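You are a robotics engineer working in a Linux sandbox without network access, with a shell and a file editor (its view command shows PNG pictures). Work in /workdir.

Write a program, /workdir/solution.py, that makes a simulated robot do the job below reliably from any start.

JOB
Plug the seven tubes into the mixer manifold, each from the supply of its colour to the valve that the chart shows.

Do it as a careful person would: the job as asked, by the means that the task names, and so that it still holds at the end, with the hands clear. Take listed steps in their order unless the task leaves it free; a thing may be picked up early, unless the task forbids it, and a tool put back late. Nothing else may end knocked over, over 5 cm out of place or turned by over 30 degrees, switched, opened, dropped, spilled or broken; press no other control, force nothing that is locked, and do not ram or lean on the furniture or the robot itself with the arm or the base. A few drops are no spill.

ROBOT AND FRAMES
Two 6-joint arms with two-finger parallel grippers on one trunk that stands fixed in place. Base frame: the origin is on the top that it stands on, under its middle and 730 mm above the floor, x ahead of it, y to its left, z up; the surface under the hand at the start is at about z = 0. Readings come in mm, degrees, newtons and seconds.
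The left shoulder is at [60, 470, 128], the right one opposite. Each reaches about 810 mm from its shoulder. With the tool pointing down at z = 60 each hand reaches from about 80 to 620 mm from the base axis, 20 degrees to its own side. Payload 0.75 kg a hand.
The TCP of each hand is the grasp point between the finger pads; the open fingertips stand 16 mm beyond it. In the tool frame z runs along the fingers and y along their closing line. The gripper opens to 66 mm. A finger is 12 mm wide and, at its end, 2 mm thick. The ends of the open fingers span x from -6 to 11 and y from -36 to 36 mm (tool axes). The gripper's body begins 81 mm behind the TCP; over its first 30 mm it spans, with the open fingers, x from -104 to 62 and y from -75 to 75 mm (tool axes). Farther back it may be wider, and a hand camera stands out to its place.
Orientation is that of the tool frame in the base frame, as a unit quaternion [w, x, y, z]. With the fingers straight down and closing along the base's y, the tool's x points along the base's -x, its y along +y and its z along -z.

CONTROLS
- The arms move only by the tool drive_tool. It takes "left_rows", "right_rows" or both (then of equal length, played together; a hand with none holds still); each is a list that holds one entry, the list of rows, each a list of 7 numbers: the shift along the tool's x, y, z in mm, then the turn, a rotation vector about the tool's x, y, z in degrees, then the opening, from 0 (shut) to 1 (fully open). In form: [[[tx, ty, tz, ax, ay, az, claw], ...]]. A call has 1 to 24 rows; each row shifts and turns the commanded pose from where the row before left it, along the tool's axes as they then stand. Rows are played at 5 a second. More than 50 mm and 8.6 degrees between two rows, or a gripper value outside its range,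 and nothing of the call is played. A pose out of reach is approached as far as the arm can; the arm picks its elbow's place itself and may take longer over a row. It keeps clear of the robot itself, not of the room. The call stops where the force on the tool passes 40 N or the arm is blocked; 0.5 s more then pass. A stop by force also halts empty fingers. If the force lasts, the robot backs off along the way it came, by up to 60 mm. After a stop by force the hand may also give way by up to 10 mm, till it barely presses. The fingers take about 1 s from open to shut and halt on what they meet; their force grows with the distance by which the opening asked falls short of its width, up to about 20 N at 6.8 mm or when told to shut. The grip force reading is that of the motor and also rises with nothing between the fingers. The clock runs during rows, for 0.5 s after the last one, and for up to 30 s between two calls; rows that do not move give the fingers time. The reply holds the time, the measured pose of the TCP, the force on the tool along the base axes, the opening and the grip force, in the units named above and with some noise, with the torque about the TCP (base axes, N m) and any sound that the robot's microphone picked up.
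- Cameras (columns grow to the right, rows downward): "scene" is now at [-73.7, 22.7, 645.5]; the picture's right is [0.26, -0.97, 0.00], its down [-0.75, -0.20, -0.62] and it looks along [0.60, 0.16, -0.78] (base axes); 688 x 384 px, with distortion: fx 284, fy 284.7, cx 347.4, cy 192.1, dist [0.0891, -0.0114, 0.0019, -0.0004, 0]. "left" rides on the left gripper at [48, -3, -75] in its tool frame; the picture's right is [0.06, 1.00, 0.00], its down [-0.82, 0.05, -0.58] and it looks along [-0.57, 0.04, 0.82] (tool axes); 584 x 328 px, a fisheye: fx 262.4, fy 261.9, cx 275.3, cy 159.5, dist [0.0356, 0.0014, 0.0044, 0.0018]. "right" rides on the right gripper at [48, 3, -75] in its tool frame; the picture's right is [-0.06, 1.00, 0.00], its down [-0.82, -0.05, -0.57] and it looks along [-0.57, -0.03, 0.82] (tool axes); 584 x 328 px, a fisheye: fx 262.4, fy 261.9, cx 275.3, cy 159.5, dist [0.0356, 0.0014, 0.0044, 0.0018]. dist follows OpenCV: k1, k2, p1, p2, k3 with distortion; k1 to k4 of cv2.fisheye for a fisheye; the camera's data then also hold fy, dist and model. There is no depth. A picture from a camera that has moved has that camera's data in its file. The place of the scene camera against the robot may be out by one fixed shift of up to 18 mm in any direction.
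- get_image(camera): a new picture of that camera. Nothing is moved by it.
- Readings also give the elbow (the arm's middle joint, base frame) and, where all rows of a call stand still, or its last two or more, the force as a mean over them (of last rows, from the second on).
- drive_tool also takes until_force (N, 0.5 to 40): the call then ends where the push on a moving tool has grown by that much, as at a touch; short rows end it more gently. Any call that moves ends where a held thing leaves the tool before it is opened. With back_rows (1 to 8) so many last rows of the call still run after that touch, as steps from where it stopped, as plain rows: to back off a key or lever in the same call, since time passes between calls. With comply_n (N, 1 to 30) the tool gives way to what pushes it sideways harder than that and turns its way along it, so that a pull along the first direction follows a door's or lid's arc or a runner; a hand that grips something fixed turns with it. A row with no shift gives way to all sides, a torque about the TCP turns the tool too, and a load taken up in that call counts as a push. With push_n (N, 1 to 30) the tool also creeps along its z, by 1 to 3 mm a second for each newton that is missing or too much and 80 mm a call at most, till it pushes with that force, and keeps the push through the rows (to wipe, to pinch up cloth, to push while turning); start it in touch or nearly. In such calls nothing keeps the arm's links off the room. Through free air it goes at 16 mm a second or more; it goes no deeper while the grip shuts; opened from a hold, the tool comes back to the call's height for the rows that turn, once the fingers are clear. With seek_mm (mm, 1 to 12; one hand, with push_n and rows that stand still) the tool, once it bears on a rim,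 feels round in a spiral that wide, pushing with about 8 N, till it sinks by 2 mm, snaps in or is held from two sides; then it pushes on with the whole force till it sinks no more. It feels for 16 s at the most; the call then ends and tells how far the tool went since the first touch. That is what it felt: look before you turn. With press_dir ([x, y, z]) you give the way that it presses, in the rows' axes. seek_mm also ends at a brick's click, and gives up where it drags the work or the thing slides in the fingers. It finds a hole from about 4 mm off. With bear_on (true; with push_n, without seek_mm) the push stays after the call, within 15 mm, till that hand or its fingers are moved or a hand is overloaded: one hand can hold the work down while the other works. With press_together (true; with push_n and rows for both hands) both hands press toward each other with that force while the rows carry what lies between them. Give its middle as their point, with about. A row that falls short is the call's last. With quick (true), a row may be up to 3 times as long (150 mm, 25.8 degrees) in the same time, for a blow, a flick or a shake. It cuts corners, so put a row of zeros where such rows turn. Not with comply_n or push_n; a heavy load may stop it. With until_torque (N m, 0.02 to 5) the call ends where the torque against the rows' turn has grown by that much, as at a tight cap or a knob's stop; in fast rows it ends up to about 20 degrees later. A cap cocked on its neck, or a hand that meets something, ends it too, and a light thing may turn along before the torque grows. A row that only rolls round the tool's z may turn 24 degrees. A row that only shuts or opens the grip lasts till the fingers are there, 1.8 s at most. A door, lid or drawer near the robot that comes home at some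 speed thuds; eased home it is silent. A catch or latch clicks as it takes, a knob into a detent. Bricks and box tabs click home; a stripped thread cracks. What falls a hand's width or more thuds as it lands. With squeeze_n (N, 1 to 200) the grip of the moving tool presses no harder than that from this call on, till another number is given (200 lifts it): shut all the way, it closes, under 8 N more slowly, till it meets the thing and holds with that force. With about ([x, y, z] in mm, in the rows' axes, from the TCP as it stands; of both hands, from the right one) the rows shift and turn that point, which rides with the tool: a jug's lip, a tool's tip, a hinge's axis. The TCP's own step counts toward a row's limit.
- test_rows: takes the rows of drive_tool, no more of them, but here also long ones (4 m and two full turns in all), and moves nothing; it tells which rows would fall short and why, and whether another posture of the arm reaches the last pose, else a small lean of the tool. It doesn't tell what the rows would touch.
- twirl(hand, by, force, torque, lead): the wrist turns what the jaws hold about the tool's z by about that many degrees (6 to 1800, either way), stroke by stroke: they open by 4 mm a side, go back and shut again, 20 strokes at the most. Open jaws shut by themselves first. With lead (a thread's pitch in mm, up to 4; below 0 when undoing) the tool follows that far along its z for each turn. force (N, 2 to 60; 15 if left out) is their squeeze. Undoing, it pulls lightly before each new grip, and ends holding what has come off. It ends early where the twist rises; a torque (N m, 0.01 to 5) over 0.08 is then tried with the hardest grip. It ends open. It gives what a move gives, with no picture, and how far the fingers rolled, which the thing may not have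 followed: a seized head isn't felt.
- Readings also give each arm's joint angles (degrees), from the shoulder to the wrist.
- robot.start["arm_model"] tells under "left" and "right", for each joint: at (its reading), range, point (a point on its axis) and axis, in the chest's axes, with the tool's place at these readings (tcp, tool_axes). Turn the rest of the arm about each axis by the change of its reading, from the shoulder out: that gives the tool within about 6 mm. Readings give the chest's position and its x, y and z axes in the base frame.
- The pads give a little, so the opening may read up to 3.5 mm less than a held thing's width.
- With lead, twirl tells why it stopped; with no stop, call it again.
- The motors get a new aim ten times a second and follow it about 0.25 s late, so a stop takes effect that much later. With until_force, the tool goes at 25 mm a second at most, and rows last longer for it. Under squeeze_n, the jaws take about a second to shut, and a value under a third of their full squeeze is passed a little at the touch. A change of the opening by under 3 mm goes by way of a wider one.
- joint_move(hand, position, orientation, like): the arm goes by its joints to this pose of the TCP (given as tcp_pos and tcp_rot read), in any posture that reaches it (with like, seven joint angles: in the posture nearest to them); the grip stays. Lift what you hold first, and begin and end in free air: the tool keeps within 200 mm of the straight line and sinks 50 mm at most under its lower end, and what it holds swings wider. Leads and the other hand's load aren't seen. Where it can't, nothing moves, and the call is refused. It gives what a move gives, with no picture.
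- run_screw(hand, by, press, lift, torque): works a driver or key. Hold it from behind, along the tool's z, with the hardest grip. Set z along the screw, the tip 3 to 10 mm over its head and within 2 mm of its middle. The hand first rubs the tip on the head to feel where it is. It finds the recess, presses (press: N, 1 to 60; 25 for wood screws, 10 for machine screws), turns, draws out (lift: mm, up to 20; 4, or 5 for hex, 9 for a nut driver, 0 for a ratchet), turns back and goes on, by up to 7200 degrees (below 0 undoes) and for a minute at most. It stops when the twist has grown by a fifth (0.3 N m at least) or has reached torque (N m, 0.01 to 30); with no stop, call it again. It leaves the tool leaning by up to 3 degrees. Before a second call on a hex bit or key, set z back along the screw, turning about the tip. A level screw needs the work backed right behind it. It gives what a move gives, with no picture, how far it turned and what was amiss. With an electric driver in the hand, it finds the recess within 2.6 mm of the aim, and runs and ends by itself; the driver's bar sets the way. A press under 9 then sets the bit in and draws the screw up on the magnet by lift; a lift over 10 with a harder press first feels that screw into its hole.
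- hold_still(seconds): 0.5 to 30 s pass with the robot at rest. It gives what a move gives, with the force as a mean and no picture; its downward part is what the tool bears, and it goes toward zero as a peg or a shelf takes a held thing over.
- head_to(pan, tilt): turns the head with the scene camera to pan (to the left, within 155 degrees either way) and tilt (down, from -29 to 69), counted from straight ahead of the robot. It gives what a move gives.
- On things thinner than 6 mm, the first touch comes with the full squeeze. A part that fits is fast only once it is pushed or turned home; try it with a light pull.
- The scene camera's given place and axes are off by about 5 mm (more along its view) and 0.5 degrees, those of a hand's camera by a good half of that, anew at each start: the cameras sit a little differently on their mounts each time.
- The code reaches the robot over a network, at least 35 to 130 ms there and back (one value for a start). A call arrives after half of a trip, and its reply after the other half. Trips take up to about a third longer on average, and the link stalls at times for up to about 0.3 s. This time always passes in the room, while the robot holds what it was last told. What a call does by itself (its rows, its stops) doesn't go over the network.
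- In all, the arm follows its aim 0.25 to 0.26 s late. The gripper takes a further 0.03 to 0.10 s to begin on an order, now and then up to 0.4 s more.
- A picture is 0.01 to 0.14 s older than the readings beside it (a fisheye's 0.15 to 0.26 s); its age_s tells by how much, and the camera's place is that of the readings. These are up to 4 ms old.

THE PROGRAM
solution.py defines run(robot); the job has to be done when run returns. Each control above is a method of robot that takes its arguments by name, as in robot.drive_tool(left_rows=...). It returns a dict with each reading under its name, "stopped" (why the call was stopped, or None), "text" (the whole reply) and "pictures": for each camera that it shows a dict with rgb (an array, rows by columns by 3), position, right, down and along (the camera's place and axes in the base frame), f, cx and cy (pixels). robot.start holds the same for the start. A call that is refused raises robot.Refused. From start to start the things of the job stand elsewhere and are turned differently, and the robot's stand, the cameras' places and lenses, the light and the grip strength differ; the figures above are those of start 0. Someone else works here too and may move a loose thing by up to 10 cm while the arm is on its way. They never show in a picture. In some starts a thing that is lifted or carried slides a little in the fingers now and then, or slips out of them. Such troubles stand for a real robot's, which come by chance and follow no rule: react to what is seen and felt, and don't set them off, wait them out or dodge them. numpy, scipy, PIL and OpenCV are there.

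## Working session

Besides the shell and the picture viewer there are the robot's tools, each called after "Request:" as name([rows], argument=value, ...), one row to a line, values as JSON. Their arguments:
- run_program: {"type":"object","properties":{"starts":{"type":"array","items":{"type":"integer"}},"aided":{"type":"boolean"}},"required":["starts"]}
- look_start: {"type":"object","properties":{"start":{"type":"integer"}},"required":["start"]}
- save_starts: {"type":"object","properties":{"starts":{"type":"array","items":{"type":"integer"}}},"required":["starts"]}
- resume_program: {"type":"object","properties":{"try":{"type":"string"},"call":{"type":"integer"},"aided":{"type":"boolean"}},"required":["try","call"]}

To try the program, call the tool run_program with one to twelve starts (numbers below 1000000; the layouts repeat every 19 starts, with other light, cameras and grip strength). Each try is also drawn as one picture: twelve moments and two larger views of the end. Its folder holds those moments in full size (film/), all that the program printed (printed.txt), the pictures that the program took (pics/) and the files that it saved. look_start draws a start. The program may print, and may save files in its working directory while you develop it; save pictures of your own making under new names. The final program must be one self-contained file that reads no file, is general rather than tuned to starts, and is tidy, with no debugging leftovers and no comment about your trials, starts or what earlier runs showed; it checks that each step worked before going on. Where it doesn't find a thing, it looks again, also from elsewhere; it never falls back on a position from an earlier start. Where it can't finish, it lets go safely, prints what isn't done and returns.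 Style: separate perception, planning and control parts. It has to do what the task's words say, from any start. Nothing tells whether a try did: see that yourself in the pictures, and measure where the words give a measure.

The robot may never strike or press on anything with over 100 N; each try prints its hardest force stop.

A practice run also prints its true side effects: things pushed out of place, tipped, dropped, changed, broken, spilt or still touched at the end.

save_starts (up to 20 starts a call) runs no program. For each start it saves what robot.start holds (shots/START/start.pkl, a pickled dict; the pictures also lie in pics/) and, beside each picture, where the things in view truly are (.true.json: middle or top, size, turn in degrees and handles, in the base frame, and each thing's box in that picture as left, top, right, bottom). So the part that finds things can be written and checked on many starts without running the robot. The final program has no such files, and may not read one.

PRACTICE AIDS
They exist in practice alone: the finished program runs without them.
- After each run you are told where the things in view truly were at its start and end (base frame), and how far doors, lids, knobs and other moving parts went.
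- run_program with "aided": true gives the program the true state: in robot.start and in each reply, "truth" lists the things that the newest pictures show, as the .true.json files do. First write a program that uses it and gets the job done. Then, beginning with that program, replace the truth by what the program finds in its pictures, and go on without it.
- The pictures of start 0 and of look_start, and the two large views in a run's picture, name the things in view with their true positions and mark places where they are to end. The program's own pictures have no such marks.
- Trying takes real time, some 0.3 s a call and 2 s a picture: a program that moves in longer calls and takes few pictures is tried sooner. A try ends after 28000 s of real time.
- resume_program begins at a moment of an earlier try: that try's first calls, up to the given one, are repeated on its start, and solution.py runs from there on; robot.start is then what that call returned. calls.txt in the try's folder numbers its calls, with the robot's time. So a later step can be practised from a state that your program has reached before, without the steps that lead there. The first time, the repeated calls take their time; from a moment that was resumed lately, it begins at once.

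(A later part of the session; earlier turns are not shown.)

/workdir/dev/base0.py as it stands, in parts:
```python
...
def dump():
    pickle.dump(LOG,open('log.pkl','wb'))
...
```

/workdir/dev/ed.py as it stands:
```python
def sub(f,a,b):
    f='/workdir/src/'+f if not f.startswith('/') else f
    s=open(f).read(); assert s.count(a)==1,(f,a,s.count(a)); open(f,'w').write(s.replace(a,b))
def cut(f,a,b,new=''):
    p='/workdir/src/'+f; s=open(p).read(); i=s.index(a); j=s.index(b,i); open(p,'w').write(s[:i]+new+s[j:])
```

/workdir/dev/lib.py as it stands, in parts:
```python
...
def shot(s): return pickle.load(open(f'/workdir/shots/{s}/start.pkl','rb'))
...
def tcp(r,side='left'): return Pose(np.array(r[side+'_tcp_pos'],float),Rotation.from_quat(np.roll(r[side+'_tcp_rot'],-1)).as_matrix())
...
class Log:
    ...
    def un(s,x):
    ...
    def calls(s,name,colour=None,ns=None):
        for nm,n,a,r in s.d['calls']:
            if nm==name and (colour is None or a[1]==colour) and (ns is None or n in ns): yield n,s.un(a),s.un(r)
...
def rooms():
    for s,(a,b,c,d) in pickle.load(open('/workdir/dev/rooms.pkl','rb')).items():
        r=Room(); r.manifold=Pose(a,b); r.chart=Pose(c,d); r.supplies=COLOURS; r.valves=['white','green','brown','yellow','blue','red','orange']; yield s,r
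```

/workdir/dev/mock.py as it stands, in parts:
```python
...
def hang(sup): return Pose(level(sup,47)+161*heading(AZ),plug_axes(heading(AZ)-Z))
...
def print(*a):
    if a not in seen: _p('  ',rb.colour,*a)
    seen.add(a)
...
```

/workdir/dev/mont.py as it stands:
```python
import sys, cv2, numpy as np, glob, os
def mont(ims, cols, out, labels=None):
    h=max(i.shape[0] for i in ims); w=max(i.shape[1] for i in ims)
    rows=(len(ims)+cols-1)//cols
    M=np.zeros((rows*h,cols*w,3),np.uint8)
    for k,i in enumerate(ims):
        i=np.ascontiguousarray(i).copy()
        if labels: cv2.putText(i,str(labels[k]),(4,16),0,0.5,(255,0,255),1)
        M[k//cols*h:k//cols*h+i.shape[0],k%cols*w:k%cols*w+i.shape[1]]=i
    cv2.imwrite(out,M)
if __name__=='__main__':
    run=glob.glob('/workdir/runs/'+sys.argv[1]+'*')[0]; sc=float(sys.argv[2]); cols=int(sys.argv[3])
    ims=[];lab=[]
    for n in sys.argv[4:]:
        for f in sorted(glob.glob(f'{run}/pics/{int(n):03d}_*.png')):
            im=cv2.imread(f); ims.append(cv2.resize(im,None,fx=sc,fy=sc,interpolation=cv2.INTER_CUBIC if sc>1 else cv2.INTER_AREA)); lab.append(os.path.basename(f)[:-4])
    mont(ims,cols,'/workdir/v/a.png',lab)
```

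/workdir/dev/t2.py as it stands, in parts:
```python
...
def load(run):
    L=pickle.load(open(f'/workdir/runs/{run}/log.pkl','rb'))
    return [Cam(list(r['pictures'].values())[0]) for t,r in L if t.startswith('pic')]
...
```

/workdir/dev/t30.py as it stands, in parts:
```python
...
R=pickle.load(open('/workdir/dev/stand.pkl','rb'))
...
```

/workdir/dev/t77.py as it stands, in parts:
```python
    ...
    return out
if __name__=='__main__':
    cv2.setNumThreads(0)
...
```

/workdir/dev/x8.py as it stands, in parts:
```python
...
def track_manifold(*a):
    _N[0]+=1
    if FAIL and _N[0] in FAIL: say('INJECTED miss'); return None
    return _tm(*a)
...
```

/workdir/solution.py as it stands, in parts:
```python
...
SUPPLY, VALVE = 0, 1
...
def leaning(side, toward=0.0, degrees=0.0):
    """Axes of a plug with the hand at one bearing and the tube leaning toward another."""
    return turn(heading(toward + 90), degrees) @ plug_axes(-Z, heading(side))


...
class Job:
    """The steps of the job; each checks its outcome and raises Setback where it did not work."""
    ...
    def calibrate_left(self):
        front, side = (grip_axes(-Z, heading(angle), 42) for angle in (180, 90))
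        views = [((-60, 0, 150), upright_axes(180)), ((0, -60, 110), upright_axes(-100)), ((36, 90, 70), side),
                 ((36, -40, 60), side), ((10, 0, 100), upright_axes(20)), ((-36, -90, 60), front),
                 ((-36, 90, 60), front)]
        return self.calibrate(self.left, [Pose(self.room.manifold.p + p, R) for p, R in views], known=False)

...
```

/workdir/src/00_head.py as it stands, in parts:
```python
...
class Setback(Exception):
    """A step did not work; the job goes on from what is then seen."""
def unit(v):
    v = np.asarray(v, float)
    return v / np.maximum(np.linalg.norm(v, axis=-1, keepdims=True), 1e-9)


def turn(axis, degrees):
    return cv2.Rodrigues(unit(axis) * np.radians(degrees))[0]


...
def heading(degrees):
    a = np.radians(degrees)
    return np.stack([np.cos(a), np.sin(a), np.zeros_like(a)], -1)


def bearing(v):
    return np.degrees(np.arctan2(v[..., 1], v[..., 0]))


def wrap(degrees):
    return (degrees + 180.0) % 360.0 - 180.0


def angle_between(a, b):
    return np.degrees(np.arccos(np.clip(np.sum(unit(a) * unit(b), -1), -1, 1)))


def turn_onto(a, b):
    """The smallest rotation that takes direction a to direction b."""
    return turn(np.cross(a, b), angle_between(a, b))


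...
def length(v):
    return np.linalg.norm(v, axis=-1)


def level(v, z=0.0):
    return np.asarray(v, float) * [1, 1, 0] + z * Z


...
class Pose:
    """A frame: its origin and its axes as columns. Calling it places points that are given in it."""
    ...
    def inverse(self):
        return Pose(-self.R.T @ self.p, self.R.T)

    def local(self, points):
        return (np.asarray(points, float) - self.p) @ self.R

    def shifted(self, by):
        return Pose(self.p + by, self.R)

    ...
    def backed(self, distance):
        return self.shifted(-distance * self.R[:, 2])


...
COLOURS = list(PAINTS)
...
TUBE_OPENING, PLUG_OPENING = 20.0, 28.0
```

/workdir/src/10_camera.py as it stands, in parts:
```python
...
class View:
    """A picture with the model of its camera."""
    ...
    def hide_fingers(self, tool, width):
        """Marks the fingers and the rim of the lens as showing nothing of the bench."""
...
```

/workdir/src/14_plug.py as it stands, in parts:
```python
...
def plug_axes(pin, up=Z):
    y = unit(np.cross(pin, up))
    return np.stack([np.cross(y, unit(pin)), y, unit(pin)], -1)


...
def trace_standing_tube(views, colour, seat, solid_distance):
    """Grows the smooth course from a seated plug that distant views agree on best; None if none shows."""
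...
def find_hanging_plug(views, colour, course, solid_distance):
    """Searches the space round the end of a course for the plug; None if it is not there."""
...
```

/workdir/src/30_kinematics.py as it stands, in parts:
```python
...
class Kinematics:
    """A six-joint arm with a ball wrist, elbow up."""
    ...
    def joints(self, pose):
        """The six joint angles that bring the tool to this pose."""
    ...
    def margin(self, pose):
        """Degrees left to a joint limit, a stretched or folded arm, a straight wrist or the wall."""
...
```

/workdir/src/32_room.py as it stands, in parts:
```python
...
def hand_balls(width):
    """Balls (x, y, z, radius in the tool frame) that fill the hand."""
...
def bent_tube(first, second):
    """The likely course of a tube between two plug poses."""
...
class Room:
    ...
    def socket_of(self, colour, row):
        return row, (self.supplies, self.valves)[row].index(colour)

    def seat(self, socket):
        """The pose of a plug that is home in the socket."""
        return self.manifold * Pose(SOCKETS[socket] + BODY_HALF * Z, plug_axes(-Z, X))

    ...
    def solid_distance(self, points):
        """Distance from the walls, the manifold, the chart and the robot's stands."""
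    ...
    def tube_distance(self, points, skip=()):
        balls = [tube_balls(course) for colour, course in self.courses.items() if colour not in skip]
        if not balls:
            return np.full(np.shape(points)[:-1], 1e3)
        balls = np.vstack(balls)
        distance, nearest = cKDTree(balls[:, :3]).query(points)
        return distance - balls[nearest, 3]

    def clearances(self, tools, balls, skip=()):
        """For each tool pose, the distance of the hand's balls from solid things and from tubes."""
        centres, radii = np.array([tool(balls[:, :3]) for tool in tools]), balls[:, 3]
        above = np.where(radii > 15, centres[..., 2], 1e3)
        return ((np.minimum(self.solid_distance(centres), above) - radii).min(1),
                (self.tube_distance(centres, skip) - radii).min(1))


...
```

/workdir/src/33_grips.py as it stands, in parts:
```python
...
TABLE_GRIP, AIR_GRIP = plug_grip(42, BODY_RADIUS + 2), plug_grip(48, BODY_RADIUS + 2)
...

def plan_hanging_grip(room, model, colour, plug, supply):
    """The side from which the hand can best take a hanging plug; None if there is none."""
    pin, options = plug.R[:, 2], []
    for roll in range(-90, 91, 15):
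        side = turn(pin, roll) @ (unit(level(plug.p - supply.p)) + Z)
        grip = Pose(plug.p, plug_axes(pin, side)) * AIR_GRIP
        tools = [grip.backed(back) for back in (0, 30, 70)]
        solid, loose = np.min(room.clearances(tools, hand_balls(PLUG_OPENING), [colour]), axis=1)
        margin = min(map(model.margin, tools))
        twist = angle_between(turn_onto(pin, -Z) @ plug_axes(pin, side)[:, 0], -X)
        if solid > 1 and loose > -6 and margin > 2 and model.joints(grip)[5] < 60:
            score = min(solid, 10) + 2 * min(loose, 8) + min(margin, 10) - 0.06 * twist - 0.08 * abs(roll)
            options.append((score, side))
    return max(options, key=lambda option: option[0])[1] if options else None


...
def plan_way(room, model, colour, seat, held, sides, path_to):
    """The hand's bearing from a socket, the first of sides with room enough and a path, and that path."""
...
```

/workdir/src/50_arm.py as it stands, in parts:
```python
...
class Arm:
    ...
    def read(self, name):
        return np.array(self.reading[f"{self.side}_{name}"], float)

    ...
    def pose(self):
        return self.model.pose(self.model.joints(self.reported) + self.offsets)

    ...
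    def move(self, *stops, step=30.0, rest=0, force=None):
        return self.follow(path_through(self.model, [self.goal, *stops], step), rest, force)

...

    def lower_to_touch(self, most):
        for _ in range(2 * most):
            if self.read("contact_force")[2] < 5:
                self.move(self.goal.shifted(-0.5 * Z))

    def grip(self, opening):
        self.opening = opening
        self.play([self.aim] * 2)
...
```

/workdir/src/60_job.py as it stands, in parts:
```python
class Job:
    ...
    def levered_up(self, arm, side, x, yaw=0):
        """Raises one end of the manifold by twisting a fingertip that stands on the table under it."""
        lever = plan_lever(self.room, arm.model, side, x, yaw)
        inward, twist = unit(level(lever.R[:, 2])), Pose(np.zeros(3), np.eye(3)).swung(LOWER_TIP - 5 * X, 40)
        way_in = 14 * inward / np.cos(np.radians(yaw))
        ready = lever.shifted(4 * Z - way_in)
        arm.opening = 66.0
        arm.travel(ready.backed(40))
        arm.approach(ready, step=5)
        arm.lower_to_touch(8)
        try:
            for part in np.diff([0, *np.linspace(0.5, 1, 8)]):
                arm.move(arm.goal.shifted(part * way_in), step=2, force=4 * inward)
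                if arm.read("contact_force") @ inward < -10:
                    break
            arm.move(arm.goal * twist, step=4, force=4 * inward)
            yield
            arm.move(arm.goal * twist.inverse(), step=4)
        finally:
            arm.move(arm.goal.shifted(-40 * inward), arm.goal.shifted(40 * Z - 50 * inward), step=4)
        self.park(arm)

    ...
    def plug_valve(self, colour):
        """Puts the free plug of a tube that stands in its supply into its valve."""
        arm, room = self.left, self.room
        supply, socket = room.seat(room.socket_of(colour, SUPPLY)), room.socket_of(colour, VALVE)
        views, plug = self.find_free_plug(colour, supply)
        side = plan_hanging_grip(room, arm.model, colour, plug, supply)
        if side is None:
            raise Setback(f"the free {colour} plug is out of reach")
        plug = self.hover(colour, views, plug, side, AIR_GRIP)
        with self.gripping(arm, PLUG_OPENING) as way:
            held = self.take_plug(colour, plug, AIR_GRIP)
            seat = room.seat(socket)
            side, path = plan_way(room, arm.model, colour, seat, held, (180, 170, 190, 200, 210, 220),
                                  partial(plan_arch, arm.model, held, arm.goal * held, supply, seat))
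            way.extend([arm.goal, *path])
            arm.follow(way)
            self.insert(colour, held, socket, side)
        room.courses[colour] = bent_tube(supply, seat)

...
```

View /workdir/v/a.png

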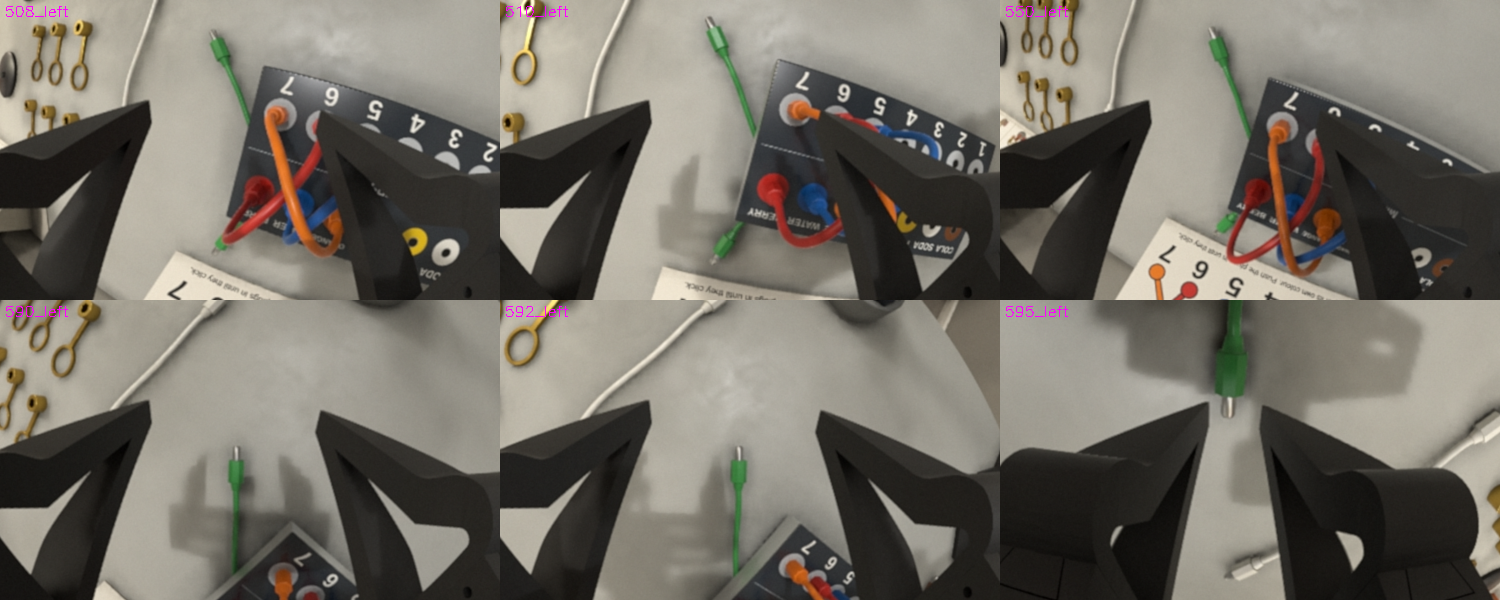

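```bash
cd /workdir && cat > dev/t80.py <<'EOF'
exec(open('dev/lib.py').read())
np.set_printoptions(precision=1)
for d in sorted(glob.glob('runs/0[3-9]*')):
    if not os.path.exists(d+'/log.pkl') or int(d[5:8])<int(sys.argv[1]) or 'plan_lever' not in open(d+'/printed.txt').read(): continue
    L=Log(d[5:]); M=L.d['moves']
    for n,a,r in L.calls('plan_lever'):
        side='right' if a[2]<0 else 'left'; K=Kinematics(shot(0),side)
        ms=[m for m in M if m[1]>n and m[0]==side][:60]
        G=np.array([K.pose(m[4]).p for m in ms]); dz=np.diff(G,axis=0)
        low=[i+1 for i in range(len(dz)) if abs(dz[i,2]+.5)<.08 and length(dz[i,:2])<.15]
        low=[i for k,i in enumerate(low) if i==low[0]+k]
        if not low: print(L.name,n,'no low'); continue
        e=low[-1]; tw=next((i for i in range(e+2,len(ms)) if length(G[i]-G[i-1])>12),e)
        print(L.name,n,np.round(a[3:]),'steps',len(low),'Fz',np.array([ms[i][7][2] for i in low[-4:]]),'ez %.1f w %.1f'%(ms[e][10][2],ms[e][9]),'| in',tw-e-1,'F',ms[tw-1][7],'| twist F',ms[tw][7],'err',ms[tw][10])
EOF
python3 dev/t80.py 42
```

```text
042_start103 48 [-1] steps 4 Fz [1.4 3.5 4.7 5.3] ez 0.3 w 27.8 | in 1 F [-0.7  0.5  4.4] | twist F [-8.2 31.  -5.6] err [ 38.   45.7 -10. ]
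042_start103 83 [-1] steps 13 Fz [2.  2.5 3.7 5.7] ez 3.7 w 64.8 | in 1 F [-1.2 -7.7  6.3] | twist F [-0.6 -5.3  4.1] err [0.7 0.7 5.1]
042_start122 47 [-1] steps 8 Fz [2.1 0.8 1.3 1.3] ez -0.4 w 28.1 | in 1 F [1.3 0.  2.9] | twist F [-0.3  1.7  1.3] err [5.6 4.1 0.6]
042_start122 87 [-1] steps 16 Fz [1.5 3.2 3.7 6.4] ez 3.5 w 65.1 | in 1 F [ -4.  -10.3   4.1] | twist F [-1.2 -6.8  5.3] err [5.  1.  6.6]
042_start141 53 [-1] steps 8 Fz [1.5 1.1 1.4 1. ] ez -1.4 w 27.6 | in 1 F [ 3.7 -2.6  4.8] | twist F [-3.6  5.1  0.2] err [ 4.8  4.  -1.8]
042_start141 93 [-1] steps 11 Fz [2.1 2.1 2.3 5.1] ez 1.7 w 64.8 | in 1 F [ -4.4 -13.9   6.8] | twist F [ 0.9 -3.6  4.2] err [ 5.2 -0.2  4.5]
042_start160 48 [-1] steps 8 Fz [1.4 1.4 0.7 1.2] ez -0.4 w 27.8 | in 1 F [ 2.5 -0.7  1.1] | twist F [-2.4  4.   1.6] err [5.4 4.7 0. ]
042_start160 90 [-1] steps 12 Fz [3.1 4.  4.7 5.6] ez 2.4 w 65.6 | in 1 F [ -3.  -11.1   6.2] | twist F [ 1.3 -6.3  6.9] err [9.1 0.5 4.7]
042_start160 121 [-1.] steps 5 Fz [3.3 3.3 4.8 7.6] ez 3.8 w 65.3 | in 1 F [ -7.8 -18.2  10.2] | twist F [ -7.6 -18.1   8.7] err [-1.5  1.6  3.6]
042_start179 48 [-1] steps 8 Fz [1.7 1.5 2.1 2.4] ez -0.5 w 27.5 | in 1 F [ 0.8 -1.2  2.7] | twist F [-2.  11.3  1.5] err [23.4 19.2  4.1]
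042_start179 89 [-1] steps 15 Fz [4.3 3.2 3.8 5.3] ez 2.8 w 65.5 | in 1 F [ -5.9 -15.2   7.3] | twist F [ 0.2 -3.8  5.1] err [ 2.1 -0.3  5.2]
042_start198 51 [-1] steps 7 Fz [1.8 0.6 4.3 5.9] ez 0.8 w 27.4 | in 1 F [ 1.4 -1.2  6.1] | twist F [3.5 7.5 5.2] err [25.3 23.5  2.2]
042_start198 90 [-1] steps 13 Fz [2.5 3.  4.1 6.3] ez 3.3 w 65.2 | in 1 F [ -4.1 -11.4   5.2] | twist F [ 0.1 -3.4  2.8] err [-0.4  0.   4.3]
042_start71 90 [-1.] steps 16 Fz [2.5 3.9 4.6 3.9] ez 2.7 w 65.7 | in 1 F [-11.7 -25.7  12.4] | twist F [ -3.1 -11.5   7.8] err [ 4.1 -0.5  3.8]
042_start90 91 [-1.] steps 16 Fz [2.2 3.8 4.6 6.8] ez 1.7 w 65.3 | in 1 F [ -3.9 -11.9   7.1] | twist F [-1.5 -9.5  6.8] err [ 2.8 -2.   3.5]
043_start103 45 [-1] steps 8 Fz [ 0.6  0.8  0.4 -0.2] ez -0.7 w 27.8 | in 1 F [-1.6 -0.1  1.2] | twist F [-7.7  4.6  0.4] err [-6.2 -5.  -0.5]
043_start103 90 [-1] steps 14 Fz [3.3 4.2 4.7 5.5] ez 3.9 w 65.1 | in 1 F [ -7.5 -16.5   9.5] | twist F [-0.1 -5.5  5.5] err [ 5.8 -0.9  7.1]
043_start122 48 [-1] steps 8 Fz [ 2.1  1.1  1.  -0.4] ez -1.0 w 28.1 | in 1 F [0.5 0.2 2.8] | twist F [ 5.9 -5.4  0.9] err [-2.8 -0.1 -0.4]
043_start122 111 [-1] steps 15 Fz [4.4 4.1 4.6 5.6] ez 3.6 w 65.3 | in 1 F [ -2.1 -10.2   4.8] | twist F [ 1.  -5.8  7.7] err [ 2.6 -0.4  6.2]
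043_start141 51 [-1] steps 5 Fz [1.1 1.  4.7 6.6] ez 0.4 w 27.6 | in 1 F [ 0.4 -0.1  4.5] | twist F [-6.1  8.3  1.9] err [ 2.3  1.3 -0.5]
043_start141 97 [-1] steps 9 Fz [2.8 2.7 2.7 5. ] ez 1.7 w 65.0 | in 1 F [ -3.8 -10.3   5. ] | twist F [-0.7 -5.   5.3] err [3.  0.4 3.7]
043_start160 49 [-1] steps 8 Fz [1.4 2.4 1.4 6.1] ez -1.0 w 27.5 | in 1 F [ 0.9 -1.5  3.2] | twist F [-4.   6.1  3. ] err [ 1.3  3.4 -0.6]
043_start160 97 [-1] steps 12 Fz [2.4 3.6 4.3 6. ] ez 1.6 w 65.0 | in 1 F [ -4.5 -14.2   6.6] | twist F [-0.7 -8.   6.6] err [3.2 1.5 3.5]
043_start65 51 [-1] steps 8 Fz [1.5 1.1 1.1 5.1] ez -0.3 w 27.5 | in 1 F [ 0.6 -1.2  2.3] | twist F [-4.6  5.9  0.9] err [ 0.1  0.5 -0.8]
043_start65 95 [-1] steps 13 Fz [4.8 3.4 4.4 6.1] ez 3.0 w 65.5 | in 1 F [ -5.8 -15.4   7.8] | twist F [ -4.  -14.2  10.9] err [2.1 1.6 5. ]
043_start84 50 [-1] steps 8 Fz [1.7 1.3 1.7 1.3] ez -0.7 w 27.7 | in 1 F [ 1.1 -1.4  4.8] | twist F [ 3.4 -4.7  5.7] err [-0.3 -4.5 -1.6]
043_start84 104 [-1] steps 16 Fz [3.9 1.8 2.2 4.1] ez 3.8 w 65.7 | in 1 F [ -4.3 -15.    7.5] | twist F [ 1.1 -5.6  4.9] err [4.4 1.4 6.8]
043_start84 155 [-1] steps 16 Fz [1.3 1.2 1.5 2.3] ez 4.3 w 66.0 | in 1 F [-1.4 -3.7  0.5] | twist F [-0.7 -6.2  4.2] err [4.  1.8 7.7]
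044_start122 53 [-1] steps 8 Fz [2.6 0.9 1.2 4.3] ez -0.3 w 28.1 | in 1 F [ 0.8 -1.2  3.3] | twist F [-1.6  5.3  0.1] err [ 1.   1.2 -2.6]
044_start122 92 [-1] steps 4 Fz [2.2 1.6 4.5 8.2] ez 1.1 w 27.4 | in 1 F [ 3.1 -2.3  6.8] | twist F [-6.  14.5  6.8] err [ 9.8 16.5 -1.2]
044_start122 135 [-1] steps 9 Fz [2.9 3.  3.3 6.1] ez 2.2 w 65.6 | in 1 F [-2.6 -5.1  2.1] | twist F [-2.1 -6.7  4.6] err [ 5.4 -0.7  5.7]
044_start160 74 [-1] steps 8 Fz [1.3 1.3 3.9 6.6] ez -0.9 w 27.5 | in 1 F [-3.2  1.5  5.1] | twist F [-4.5  6.6  3.5] err [1.4 0.5 0.5]
044_start160 119 [-1] steps 16 Fz [2.1 3.4 3.4 4.8] ez 3.9 w 65.3 | in 1 F [ -4.8 -10.7   5.5] | twist F [ -5.4 -14.3   8.1] err [-1.5  0.3  4.7]
044_start27 53 [-1] steps 6 Fz [1.6 1.4 4.6 5.4] ez 0.5 w 27.6 | in 1 F [-3.   1.9  4. ] | twist F [-6.6 12.6  3.5] err [ 8.  12.5  0.4]
044_start27 100 [-1] steps 11 Fz [2.6 3.6 3.4 6. ] ez 3.7 w 65.3 | in 1 F [ -4.9 -14.6   7.7] | twist F [-0.3 -5.7  3.2] err [-0.4  1.   3.8]
044_start46 53 [-1] steps 4 Fz [1.6 1.8 4.4 5.8] ez -0.5 w 27.5 | in 1 F [-2.6  3.   3.7] | twist F [-4.2 10.8  4.9] err [ 9.5 11.9 -2.2]
044_start46 97 [-1] steps 14 Fz [3.7 3.5 4.6 5.4] ez 3.0 w 65.3 | in 1 F [-2.3 -8.2  4.4] | twist F [ -7.1 -15.4   7.7] err [-2.1  1.4  4.4]
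044_start84 76 [-1] steps 8 Fz [1.3 3.3 4.5 5.6] ez -1.0 w 27.4 | in 1 F [-3.4  2.3  3. ] | twist F [-2.2  2.8  1.1] err [-0.4 -3.2 -1.7]
044_start84 125 [-1] steps 16 Fz [2.1 2.2 3.2 4.6] ez 4.0 w 65.7 | in 1 F [ -6.3 -19.9   8.7] | twist F [ 1.4 -6.3  6.1] err [7.7 0.7 6.5]
045_start122 46 [-1] steps 4 Fz [1.1 1.5 1.1 7. ] ez 0.5 w 27.7 | in 1 F [ 2.4 -0.5  5.3] | twist F [-9.7 18.9  5.3] err [10.4 17.2 -0.4]
045_start122 89 [-1] steps 13 Fz [0.7 2.4 4.2 6. ] ez 2.3 w 65.5 | in 1 F [ -4.5 -12.9   5.9] | twist F [ 0.4 -5.5  4.5] err [3.2 0.4 5. ]
045_start160 48 [-1] steps 3 Fz [1.5 1.6 5.7] ez -1.0 w 27.5 | in 1 F [ 2.2 -1.1  9.2] | twist F [-7.4 14.6  3.8] err [ 9.5 12.6 -0.5]
045_start160 90 [-1] steps 11 Fz [3.1 4.5 3.7 5. ] ez 3.3 w 65.6 | in 1 F [-3.6 -9.1  4. ] | twist F [-0.7 -4.8  3.1] err [2.3 0.3 3.4]
045_start27 51 [-1] steps 8 Fz [1.7 1.4 1.4 5.2] ez 0.5 w 27.6 | in 1 F [ 0.4 -0.4  5.9] | twist F [-6.9 15.8  4.7] err [10.8 16.3  0.7]
045_start27 100 [-1] steps 14 Fz [3.9 4.7 4.9 5.4] ez 4.1 w 65.3 | in 1 F [ -5.  -15.2   7. ] | twist F [ 1.3 -2.9  3.4] err [3.1 0.7 5.5]
045_start84 50 [-1] steps 3 Fz [0.1 1.3 6.3] ez -0.6 w 28.1 | in 1 F [-1.   0.3  4.8] | twist F [-7.6 16.5  5. ] err [ 9.6 15.2  0.1]
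045_start84 99 [-1] steps 16 Fz [2.3 1.  1.4 2.5] ez 3.6 w 65.7 | in 1 F [ -7.  -20.    8.8] | twist F [ 2.6 -5.5  4.3] err [4.6 0.9 6.6]
051_start122 47 [62. 15.] steps 9 Fz [2.7 3.6 3.9 5.1] ez 1.9 w 65.5 | in 1 F [ -5.5 -10.1   5.2] | twist F [-25.  -27.   12.2] err [ 0.  -0.5  5. ]
051_start122 94 [-50. -45.] steps 12 Fz [4.3 3.1 4.9 6.2] ez 2.2 w 65.7 | in 1 F [-11.8 -27.4  14.6] | twist F [ -6.3 -11.4   6.5] err [-1.7 -1.1  3.5]
051_start27 47 [62. 15.] steps 10 Fz [2.6 4.7 4.9 5. ] ez 2.2 w 65.3 | in 1 F [ -7.5 -13.9   6.9] | twist F [-16.8 -18.9   8.6] err [-0.2 -2.4  4.1]
051_start27 87 [-50. -45.] steps 15 Fz [3.1 3.8 4.6 6.6] ez 3.3 w 65.5 | in 1 F [-11.3 -23.5  12.5] | twist F [-4.7 -5.8  5.3] err [-5.6  2.7  4.4]
051_start4454 46 [62. 15.] steps 9 Fz [2.9 2.6 4.8 5.3] ez 2.2 w 65.3 | in 1 F [ -6.7 -10.4   6.1] | twist F [-16.9 -18.6   7.9] err [-0.8 -1.8  3.9]
051_start4454 88 [-50. -45.] steps 11 Fz [2.1 3.4 4.3 6.3] ez 2.4 w 65.3 | in 1 F [-12.1 -22.6  13.3] | twist F [-3.  -1.6  3.3] err [-3.6  1.8  3.2]
051_start84 48 [62. 15.] steps 11 Fz [3.  2.5 4.  5.6] ez 3.3 w 65.3 | in 1 F [ -5.1 -10.3   5.6] | twist F [-15.8 -20.2   9.9] err [-2.3 -0.9  6. ]
051_start84 93 [-50. -45.] steps 16 Fz [2.7 3.8 2.9 5.7] ez 4.6 w 65.3 | in 1 F [-12.7 -26.   13.5] | twist F [ -7.8 -10.1   4.9] err [-6.2  1.7  5.6]
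052_start122 51 [62. 15.] steps 12 Fz [2.4 4.5 4.6 5.1] ez 2.2 w 65.3 | in 4 F [ -8.1 -12.7   7.6] | twist F [-1.5 -4.4  1.4] err [-3.7  1.6  3. ]
052_start122 106 [-50. -45.] steps 15 Fz [1.5 2.2 4.9 6. ] ez 2.4 w 65.6 | in 4 F [ -3.9 -12.4   6.4] | twist F [-1.4 -9.   3.6] err [11.6 -7.9  3.5]
052_start14 94 [-25.   0.] steps 14 Fz [4.4 3.3 4.  5.1] ez 2.0 w 65.7 | in 6 F [ -4.  -11.3   5.5] | twist F [ -6.  -12.1   6. ] err [-1.4 -0.3  2.8]
052_start33 91 [-25.   0.] steps 14 Fz [4.3 4.  4.  5.2] ez 2.1 w 65.4 | in 6 F [ -6.8 -16.2   8.9] | twist F [ -4.5 -13.2   7.5] err [0.7 0.2 2.9]
052_start4454 48 [62. 15.] steps 10 Fz [1.3 2.7 4.  6.2] ez 1.8 w 65.3 | in 7 F [ -7.7 -14.    6. ] | twist F [ -6.1 -10.8   4.7] err [-0.8 -2.3  2.5]
052_start4454 105 [-50. -45.] steps 12 Fz [2.4 3.8 3.9 5. ] ez 2.3 w 65.6 | in 2 F [ -6.1 -12.1   6.7] | twist F [-2.8 -1.2  0.6] err [1.1 0.1 3. ]
052_start84 48 [62. 15.] steps 15 Fz [4.4 4.9 4.5 6.6] ez 3.4 w 65.0 | in 8 F [ -5.3 -11.9   5.4] | twist F [-22.7 -27.2  12.8] err [-3.4  0.3  6.4]
052_start84 111 [-50. -45.] steps 16 Fz [3.  1.5 1.3 3.1] ez 3.4 w 65.7 | in 6 F [ -5.3 -13.7   5.5] | twist F [-1.6 -4.9  1. ] err [10.1 -5.7  3.8]
054_start5 658 [62. 15.] steps 13 Fz [2.  3.1 3.7 5.4] ez 1.5 w 65.1 | in 2 F [ -2.6 -11.2   4.3] | twist F [ -5.1 -11.6   4.1] err [-0.5 -2.9  2.3]
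057_start255 68 [62. 15.] steps 7 Fz [2.1 2.  1.4 5.5] ez 1.2 w 65.7 | in 5 F [ -9.5 -17.    7.3] | twist F [-15.5 -20.3   8.8] err [-4.2  0.6  2.7]
057_start255 105 [-50. -45.] steps 13 Fz [3.7 2.9 3.7 6. ] ez 2.7 w 65.7 | in 2 F [ -5.1 -10.7   5.7] | twist F [-3.6 -5.2  2.4] err [ 0.5 -0.4  3.7]
057_start280 92 [-25.   0.] steps 15 Fz [3.4 4.4 4.8 5.1] ez 2.1 w 65.5 | in 6 F [ -4.4 -11.    6.4] | twist F [ -6.8 -15.2   8.9] err [0.3 0.1 2.9]
060_start205512 52 [62. 15.] steps 15 Fz [2.6 2.6 2.6 5.8] ez 3.0 w 65.3 | in 7 F [ -6.5 -13.5   4.9] | twist F [-19.5 -24.3   9.8] err [-3.3  0.3  4.7]
060_start205512 115 [-50. -45.] steps 16 Fz [1.7 1.3 0.8 1.5] ez 2.9 w 65.9 | in 4 F [ -4.5 -12.2   3.4] | twist F [ -5.4 -12.8   5.1] err [ 7.6 -6.   3.3]
```

```bash
cd /workdir && cat > dev/t81.py <<'EOF'
exec(open('dev/lib.py').read())
np.set_printoptions(precision=1)
H=[]
for d in sorted(glob.glob('runs/0[3-9]*')):
    if not os.path.exists(d+'/log.pkl') or int(d[5:8])<36 or 'find_hanging' not in open(d+'/printed.txt').read(): continue
    L=Log(d[5:])
    for nm,n,a,r in L.d['calls']:
        if nm=='find_hanging_plug' and r and isinstance(a[2],np.ndarray) and a[2].ndim==2:
            r=L.un(r); s=a[2][0]; H.append((L.name,n,a[1],bearing(r.p-s)%360,length(level(r.p-s)),r.p[2],angle_between(r.R[:,2],-Z),wrap(bearing(r.R[:,2])-bearing(r.p-s))))
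pickle.dump(H,open('dev/hang.pkl','wb'))
for c in COLOURS:
    A=np.array([h[3:] for h in H if h[2]==c]); print(c,len(A),'az',np.percentile(A[:,0],[0,2,10,50,90,98,100]),'dist',np.percentile(A[:,1],[2,50,98]),'z',np.percentile(A[:,2],[2,50,98]),'tilt',np.percentile(A[:,3],[2,50,98]),'skew',np.percentile(A[:,4],[2,50,98]))
for h in H:
    if not 130<h[3]<245: print(h[:3],np.array(h[3:]))
EOF
python3 dev/t81.py
```

```text
brown 38 az [129.1 131.  168.8 177.8 192.2 216.3 235.1] dist [147.7 162.  167.4] z [37.3 50.7 98.1] tilt [28.7 44.9 56. ] skew [-19.8  -2.9  -0.1]
white 30 az [138.4 141.3 154.1 176.4 188.1 202.  202.1] dist [146.2 163.7 171.4] z [29.7 45.2 89.4] tilt [24.5 44.6 58.4] skew [-16.4  -2.1  -0.2]
yellow 34 az [122.6 138.  147.7 169.8 202.4 219.7 232. ] dist [151.2 160.7 165.8] z [ 48.1 101.4 129.5] tilt [40.9 56.7 72.7] skew [-5.  -1.2  0.4]
green 36 az [154.7 160.1 173.5 193.4 228.2 252.2 256.3] dist [158.7 162.5 168. ] z [ 34.9  44.7 126.6] tilt [38.7 43.5 69.9] skew [-8.5 -1.3  1.9]
orange 40 az [150.  151.1 158.8 173.9 185.2 213.3 221.3] dist [153.1 161.4 166.7] z [ 41.1  50.1 131.4] tilt [44.9 48.4 69.8] skew [-4.3 -1.3  1.2]
blue 36 az [135.7 140.9 158.9 175.1 181.6 182.9 183.4] dist [150.8 162.6 169.1] z [20.6 44.7 80.1] tilt [38.5 44.8 60.8] skew [-3.  -0.9 12.8]
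red 33 az [130.3 138.7 170.6 186.4 196.6 202.1 209.6] dist [158.3 161.4 166.7] z [33.8 49.4 55.4] tilt [41.7 47.8 50.6] skew [-3.1 -1.7  3.6]
('042_start141', 487, 'green') [256.3 166.5 118.2  66.6  -1.7]
('042_start160', 550, 'green') [250.5 162.  115.1  68.9 -11.6]
('054_start11', 643, 'yellow') [122.6 161.4  49.9  48.1  -1.4]
('056_start9', 779, 'brown') [129.1 160.4  51.1  40.5   1.2]
```

```bash
cd /workdir && cat runs/059_start57000/pics/395_left.json | head -c 700; echo; cat > dev/t82.py <<'EOF'
exec(open('dev/lib.py').read())
np.set_printoptions(precision=1)
room=dict(rooms())[0]; K=Kinematics(shot(0),'left'); S=shot(0)
mount=tcp(S).inverse()*View(S['pictures']['left']).pose
def pv(run,n,taken):
    f=f'runs/{run}/pics/{n:03d}_left'; j=json.load(open(f+'.json')); j['rgb']=cv2.imread(f+'.png')[:,:,::-1]
    v=View(j); v.hide_fingers(v.pose*mount.inverse(),66)
    s=track_manifold(v,room.manifold,room.supplies,taken,45); print(n,s and s.p-room.manifold.p)
    if s: v.pose=room.manifold*s.inverse()*v.pose
    return v
for c in ('red','blue','orange'):
    a,b=room.socket_of(c,0),room.socket_of(c,1); room.plugged[a]=room.plugged[b]=c; room.courses[c]=bent_tube(room.seat(a),room.seat(b))
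room.plugged[room.socket_of('green',0)]='green'; sup=room.seat(room.socket_of('green',0))
V=[pv('059_start57000',n,room.plugged) for n in (390,392,395,397)]
course=trace_standing_tube(V[:2],'green',sup,room.solid_distance); print(course[-1])
plug=find_hanging_plug(V[2:],'green',course,room.solid_distance); print(plug.p,room.manifold.local(plug.p),'tilt',angle_between(plug.R[:,2],-Z),'az',bearing(plug.p-sup.p),bearing(plug.R[:,2]))
room.courses['brown']=np.linspace((327,399,7),(570,409,7),120); room.courses['yellow']=np.linspace((359,475,7),(603,487,7),120)
pickle.dump((room,plug),open('dev/c57000.pkl','wb'))
pin=plug.R[:,2]
for roll in range(-90,91,15):
    side = turn(pin, roll) @ (unit(level(plug.p - sup.p)) + Z)
    grip = Pose(plug.p, plug_axes(pin, side)) * AIR_GRIP
    tools = [grip.backed(back) for back in (0, 30, 70)]
    print(roll,np.min(room.clearances(tools, hand_balls(PLUG_OPENING), ['green']), axis=1),np.array([K.margin(t) for t in tools]),K.joints(grip))
print(K.limits)
EOF
python3 dev/t82.py
```

```text
{"position": [343.1, 364.3, 224.0], "right": [-0.9225, 0.3191, -0.2171], "down": [0.3121, 0.9477, 0.0668], "along": [0.2271, -0.0061, -0.9738], "f": 262.4, "cx": 275.3, "cy": 159.5, "fy": 261.9, "dist": [0.0356, 0.0014, 0.0044, 0.0018], "model": "fisheye", "age_s": 0.226}
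390 [ 9.9 10.5  3.8]
392 [10.7 11.7  0.8]
395 [ 3.7  1.4 -2.3]
397 [ 5.7  4.2 -2.6]
[368.3 333.9  33.8]
[371.1 328.6  37.3] [-18.7 156.8   5.3] tilt 42.00010162734102 az 111.43384455289868 109.30475918748378
-90 [-7.9 63.6] [36.4 36.2 36.1] [ 55.5  22.6 121.9 -59.9  75.7 -85. ]
-75 [-5.9 62.9] [29.5 27.9 26.2] [ 53.3  14.7 127.7 -60.5  64.4 -97.7]
-60 [-3.2 62.6] [23.1 20.3 16.8] [  49.     7.6  131.5  -57.6   53.  -114.7]
-45 [-0.3 62.7] [18.6 15.2 10.7] [  42.6    2.2  132.9  -48.1   43.  -138.6]
-30 [ 2.4 63.3] [ 4.   1.7 -0.1] [  35.1   -0.3  131.6  -29.7   37.6 -171. ]
-15 [ 4.7 64.5] [17.2 14.9 12.2] [ 27.8   0.5 127.8  -8.8  40.2 155. ]
0 [ 6.6 66.1] [18.7 17.2 15.6] [ 22.    4.1 122.1   5.   49.1 129.3]
15 [ 9.5 68.1] [20.2 19.3 18.4] [ 18.1   9.8 114.9  11.7  60.7 111.6]
30 [ 9.6 70.3] [21.8 21.2 20.6] [ 16.   16.7 106.7  14.2  73.1  98.7]
45 [ 7.  69.4] [23.6 23.2 22.8] [15.4 24.2 98.  14.7 85.4 88.3]
60 [ 2.1 61.3] [25.9 22.8 14.7] [15.9 31.9 89.3 13.7 97.4 79. ]
75 [-2.9 39.6] [17.3 11.1  1.9] [ 17.5  39.4  80.9  11.8 108.7  69.7]
90 [-7.1 27.7] [  6.9   0.1 -11. ] [ 19.7  46.4  73.3   8.6 119.1  59.8]
[[-175.  175.]
 [-104.   70.]
 [   2.  178.]
 [-175.  175.]
 [-105.  126.]
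 [-175.  175.]]
```

```bash
cd /workdir && for d in $(ls -d runs/0*_start* | awk -F_ '!s[$1]++'); do echo "$d $(grep -n -A14 'def plan_hanging_grip' $d/solution.py | grep -E 'if solid|\[5\]' | sed 's/^[0-9]*-//; s/  */ /g' | tr '\n' '|' | cut -c1-200)"; done | awk '{k=$0; sub(/^[^ ]* /,"",k); if(k!=p) print; p=k}'; cat > dev/t83.py <<'EOF'
exec(open('dev/lib.py').read())
np.set_printoptions(precision=0)
K=Kinematics(shot(0),'left'); R=[]
for name,n,c,room,held,tool in pickle.load(open('dev/arch.pkl','rb')):
    sup=room.seat(room.socket_of(c,SUPPLY)); seat=room.seat(room.socket_of(c,VALVE)); P=tool*held
    R.append([bearing(P.p-sup.p)%360,np.degrees(np.arcsin(tool.R[2,1])),*K.joints(tool),*K.joints(Pose(seat.p,leaning(180))*held.inverse())[3:]])
R=np.array(R); R=R[R[:,0].argsort()]
print(R[:8]); print(R[20::30]); print(R[-5:])
room=dict(rooms())[0]
class Rb: start=shot(0); Refused=KeyError; get_image=lambda s,camera: s.start
J=Job(Rb()); vars(J.room).update(vars(room)); J.calibrate=lambda arm,tools,known: np.array([K.joints(t) for t in tools]); print(J.calibrate_left())
EOF
python3 dev/t83.py
```

```text
runs/016_start0  if solid > 1 and loose > -6 and margin > 2 and model.joints(grip)[5] < 60:|
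runs/047_start4454 
runs/051_start122  if solid > 1 and loose > -6 and margin > 2 and model.joints(grip)[5] < 60:|
[[ 123.  -40.   53.    3.  136.  -48.   65. -111.  -74.   45.  -55.]
 [ 132.   38.    5.   18.  126.   12.   91.   57.  -68.   56.  -43.]
 [ 136.  -27.   60.   17.  113.  -34.   65. -113.  -72.   45.  -60.]
 [ 138.  -38.   77.    2.  142.  -31.   74.  -85.  -70.   51.  -45.]
 [ 141.  -11.   53.    7.  121.  -20.   48. -143.  -73.   44.  -60.]
 [ 142.  -12.   56.    9.  119.  -19.   51. -140.  -74.   46.  -59.]
 [ 143.    0.   72.    3.  123.   -3.   50. -142.  -59.   60.  -54.]
 [ 143.  -26.   78.    1.  142.  -33.   70.  -70.  -72.   50.  -44.]]
[[ 152.  -23.   55.   -3.  131.  -20.   68. -123.  -71.   46.  -55.]
 [ 166.   -1.   58.   11.  112.   -6.   53. -133.  -74.   47.  -58.]
 [ 172.   -1.   33.   -6.  131.   -4.   52. -153.  -88.   39.  -51.]
 [ 175.  -22.   55.   -3.  131.  -14.   70. -102.  -77.   47.  -47.]
 [ 178.   -1.   70.   14.  109.   -9.   56. -107.  -68.   53.  -54.]
 [ 181.   -0.   63.    9.  113.   -1.   58. -115.  -60.   54.  -66.]
 [ 184.   -1.   64.   12.  107.   -3.   61. -111.  -64.   56.  -64.]
 [ 189.  -12.   62.    3.  122.   -6.   67.  -97.  -83.   45.  -44.]
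 [ 197.   -2.   70.   30.   79.   -1.   72.  -94.  -63.   55.  -61.]
 [ 231.   -2.   55.   19.   85.   17.   74.  -80.  -83.   46.  -43.]]
[[232.  12.  48.  13.  97.  14.  59. -96. -75.  45. -57.]
 [235.  12.  47.   2. 114.   9.  52. -91. -82.  45. -48.]
 [242.  -1.  54.  21.  82.  15.  71. -68. -86.  47. -40.]
 [250.  -8.  48.  27.  74.  22.  80. -72. -85.  42. -45.]
 [257.  -1.  52.  26.  73.  14.  71. -55. -87.  49. -38.]]
[[  47.    9.   87.   -0.   84.   47.]
 [  47.   28.   67.   -0.   85.  127.]
 [  11.   13.  109.   49.   60.   75.]
 [  29.   21.   98.   50.   50.   89.]
 [  41.   21.   80.   -0.   79. -119.]
 [  67.   20.   99.  -50.   53.  -85.]
 [  51.   -5.  134.  -60.   37.  -83.]]grep: runs/002_start1/solution.py: No such file or directory
```

```bash
cd /workdir && cat > /tmp/e2.py <<'EOF'
exec(open('dev/ed.py').read())
sub('33_grips.py','''def plan_hanging_grip(''','''def valve_sides(model, grip):
    """The hand's bearings from a valve that the wrist can turn to from this grip without wringing the tube."""
    return (180, 170, 190, 200, 210, 220) if model.joints(grip)[5] < 0 else (100, 90, 110, 80, 120, 130, 140)


def plan_hanging_grip(''')
sub('33_grips.py','''        twist = angle_between(turn_onto(pin, -Z) @ plug_axes(pin, side)[:, 0], -X)
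        if solid > 1 and loose > -6 and margin > 2 and model.joints(grip)[5] < 60:
            score = min(solid, 10) + 2 * min(loose, 8) + min(margin, 10) - 0.06 * twist - 0.08 * abs(roll)
            options.append((score, side))
''','''        last = valve_sides(model, grip)[0]
        twist = angle_between(turn_onto(pin, -Z) @ plug_axes(pin, side)[:, 0], heading(last))
        if solid > 1 and loose > -6 and margin > 2:
            room_left = min(solid, 10) + 2 * min(loose, 8) + min(margin, 10)
            options.append((room_left - 0.06 * twist - 0.08 * abs(roll) - 0.1 * (180 - last), side))
''')
sub('60_job.py','''(180, 170, 190, 200, 210, 220),''','''valve_sides(arm.model, arm.goal),''')
sub('50_arm.py','''    def lower_to_touch(self, most):
        for _ in range(2 * most):
            if self.read("contact_force")[2] < 5:
                self.move(self.goal.shifted(-0.5 * Z))
''','''    def lower_to_touch(self, most):
        """Returns whether the hand met something within most mm."""
        for _ in range(2 * most):
            if self.read("contact_force")[2] < 5:
                self.move(self.goal.shifted(-0.5 * Z))
        return self.read("contact_force")[2] >= 5
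''')
sub('60_job.py','''        arm.lower_to_touch(8)
        try:
''','''        try:
            if not arm.lower_to_touch(16):
                raise Setback("the fingertip did not find the table")
''')
EOF
python3 /tmp/e2.py && cat > dev/t84.py <<'EOF'
exec(open('dev/lib.py').read())
from multiprocessing import Pool
K=Kinematics(shot(0),'left'); RM=dict(rooms()); AZ=range(30,301,10)
def case(a):
    s,c,az=a; room=copy.deepcopy(RM[s])
    for o in COLOURS[COLOURS.index(c)+1:]:
        room.courses[o]=bent_tube(room.seat(room.socket_of(o,0)),room.seat(room.socket_of(o,1)))
    sup=room.seat(room.socket_of(c,0)); seat=room.seat(room.socket_of(c,1))
    for z in range(38,200,4):
        tilt=42+(z-38)*0.32
        plug=Pose(level(sup.p+162*heading(az),z),plug_axes(np.sin(np.radians(tilt))*heading(az)-np.cos(np.radians(tilt))*Z))
        co=bent_tube(sup,plug)
        if room.solid_distance(plug([25*Z,11*Z-7*X])).min()>2 and room.tube_distance(co[20:]).min()>1: break
    else: return 'x'
    room.courses[c]=co
    side=plan_hanging_grip(room,K,c,plug,sup)
    if side is None: return 'G'
    plug=Pose(plug.p,plug_axes(plug.R[:,2],side)); tool=plug*AIR_GRIP; held=AIR_GRIP.inverse()
    try: sd,path=plan_way(room,K,c,seat,held,valve_sides(K,tool),partial(plan_arch,K,held,plug,sup,seat))
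    except Setback: return 'P' if K.joints(tool)[5]<0 else 'Q'
    if room.clearances(path,hand_balls(14))[0].min()<0: return 'C'
    return '.' if sd>150 else 'o'
if __name__=='__main__':
    print(' '*10+''.join(str(a//100) for a in AZ)); print(' '*10+''.join(str(a//10%10) for a in AZ))
    with Pool(os.cpu_count()) as P:
        for c in COLOURS:
            print('%-8s'%c,*['%2d'%s*0+' '+''.join(P.map(case,[(s,c,a) for a in AZ])) for s in (0,5,6,9,4)])
EOF
nproc; time OMP_NUM_THREADS=1 python3 dev/t84.py
```

```text
2
          0000000111111111122222222223
          3456789012345678901234567890
brown     PPo...................G..GG.  GPooooooooo.o........G......  PGoo.................G..GG..  PPoooo.oooo.........G.......  PPPoooooooo.............Q...
white     Poo...................GG.GG.  Pooooooooo...........GGG....  Po...................GGGGGGG  PPoo..oooo..........GGG.....  PPoo.ooooo.............GG..G
yellow    oooo...................G.GGG  ooooooooooo.................  oo........o...........GG.GG.  Pooo.ooooo...........G..G...  Pooo.......o............G.GG
green     o.oooooooo............G.....  ooooooooo.G.................  o..ooooooo...........G......  oooooooooG..................  ooooooooooG............G....
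orange    C.oCooo.....................  ooCooooo....................  o..ooooo....................  CooCoooo....................  C.o.oooo....................
blue      ..ooooo.....................  ooCooooo....................  ...oooo.....................  ooooooo.....................  ..o.ooo.....................
red       ..Coooo....................G  o.Coo............C..........  ...oooo....................G  oooooo......................  ..C.ooo.....................
real	0m54.490s
user	1m36.745s
sys	0m0.113s
```

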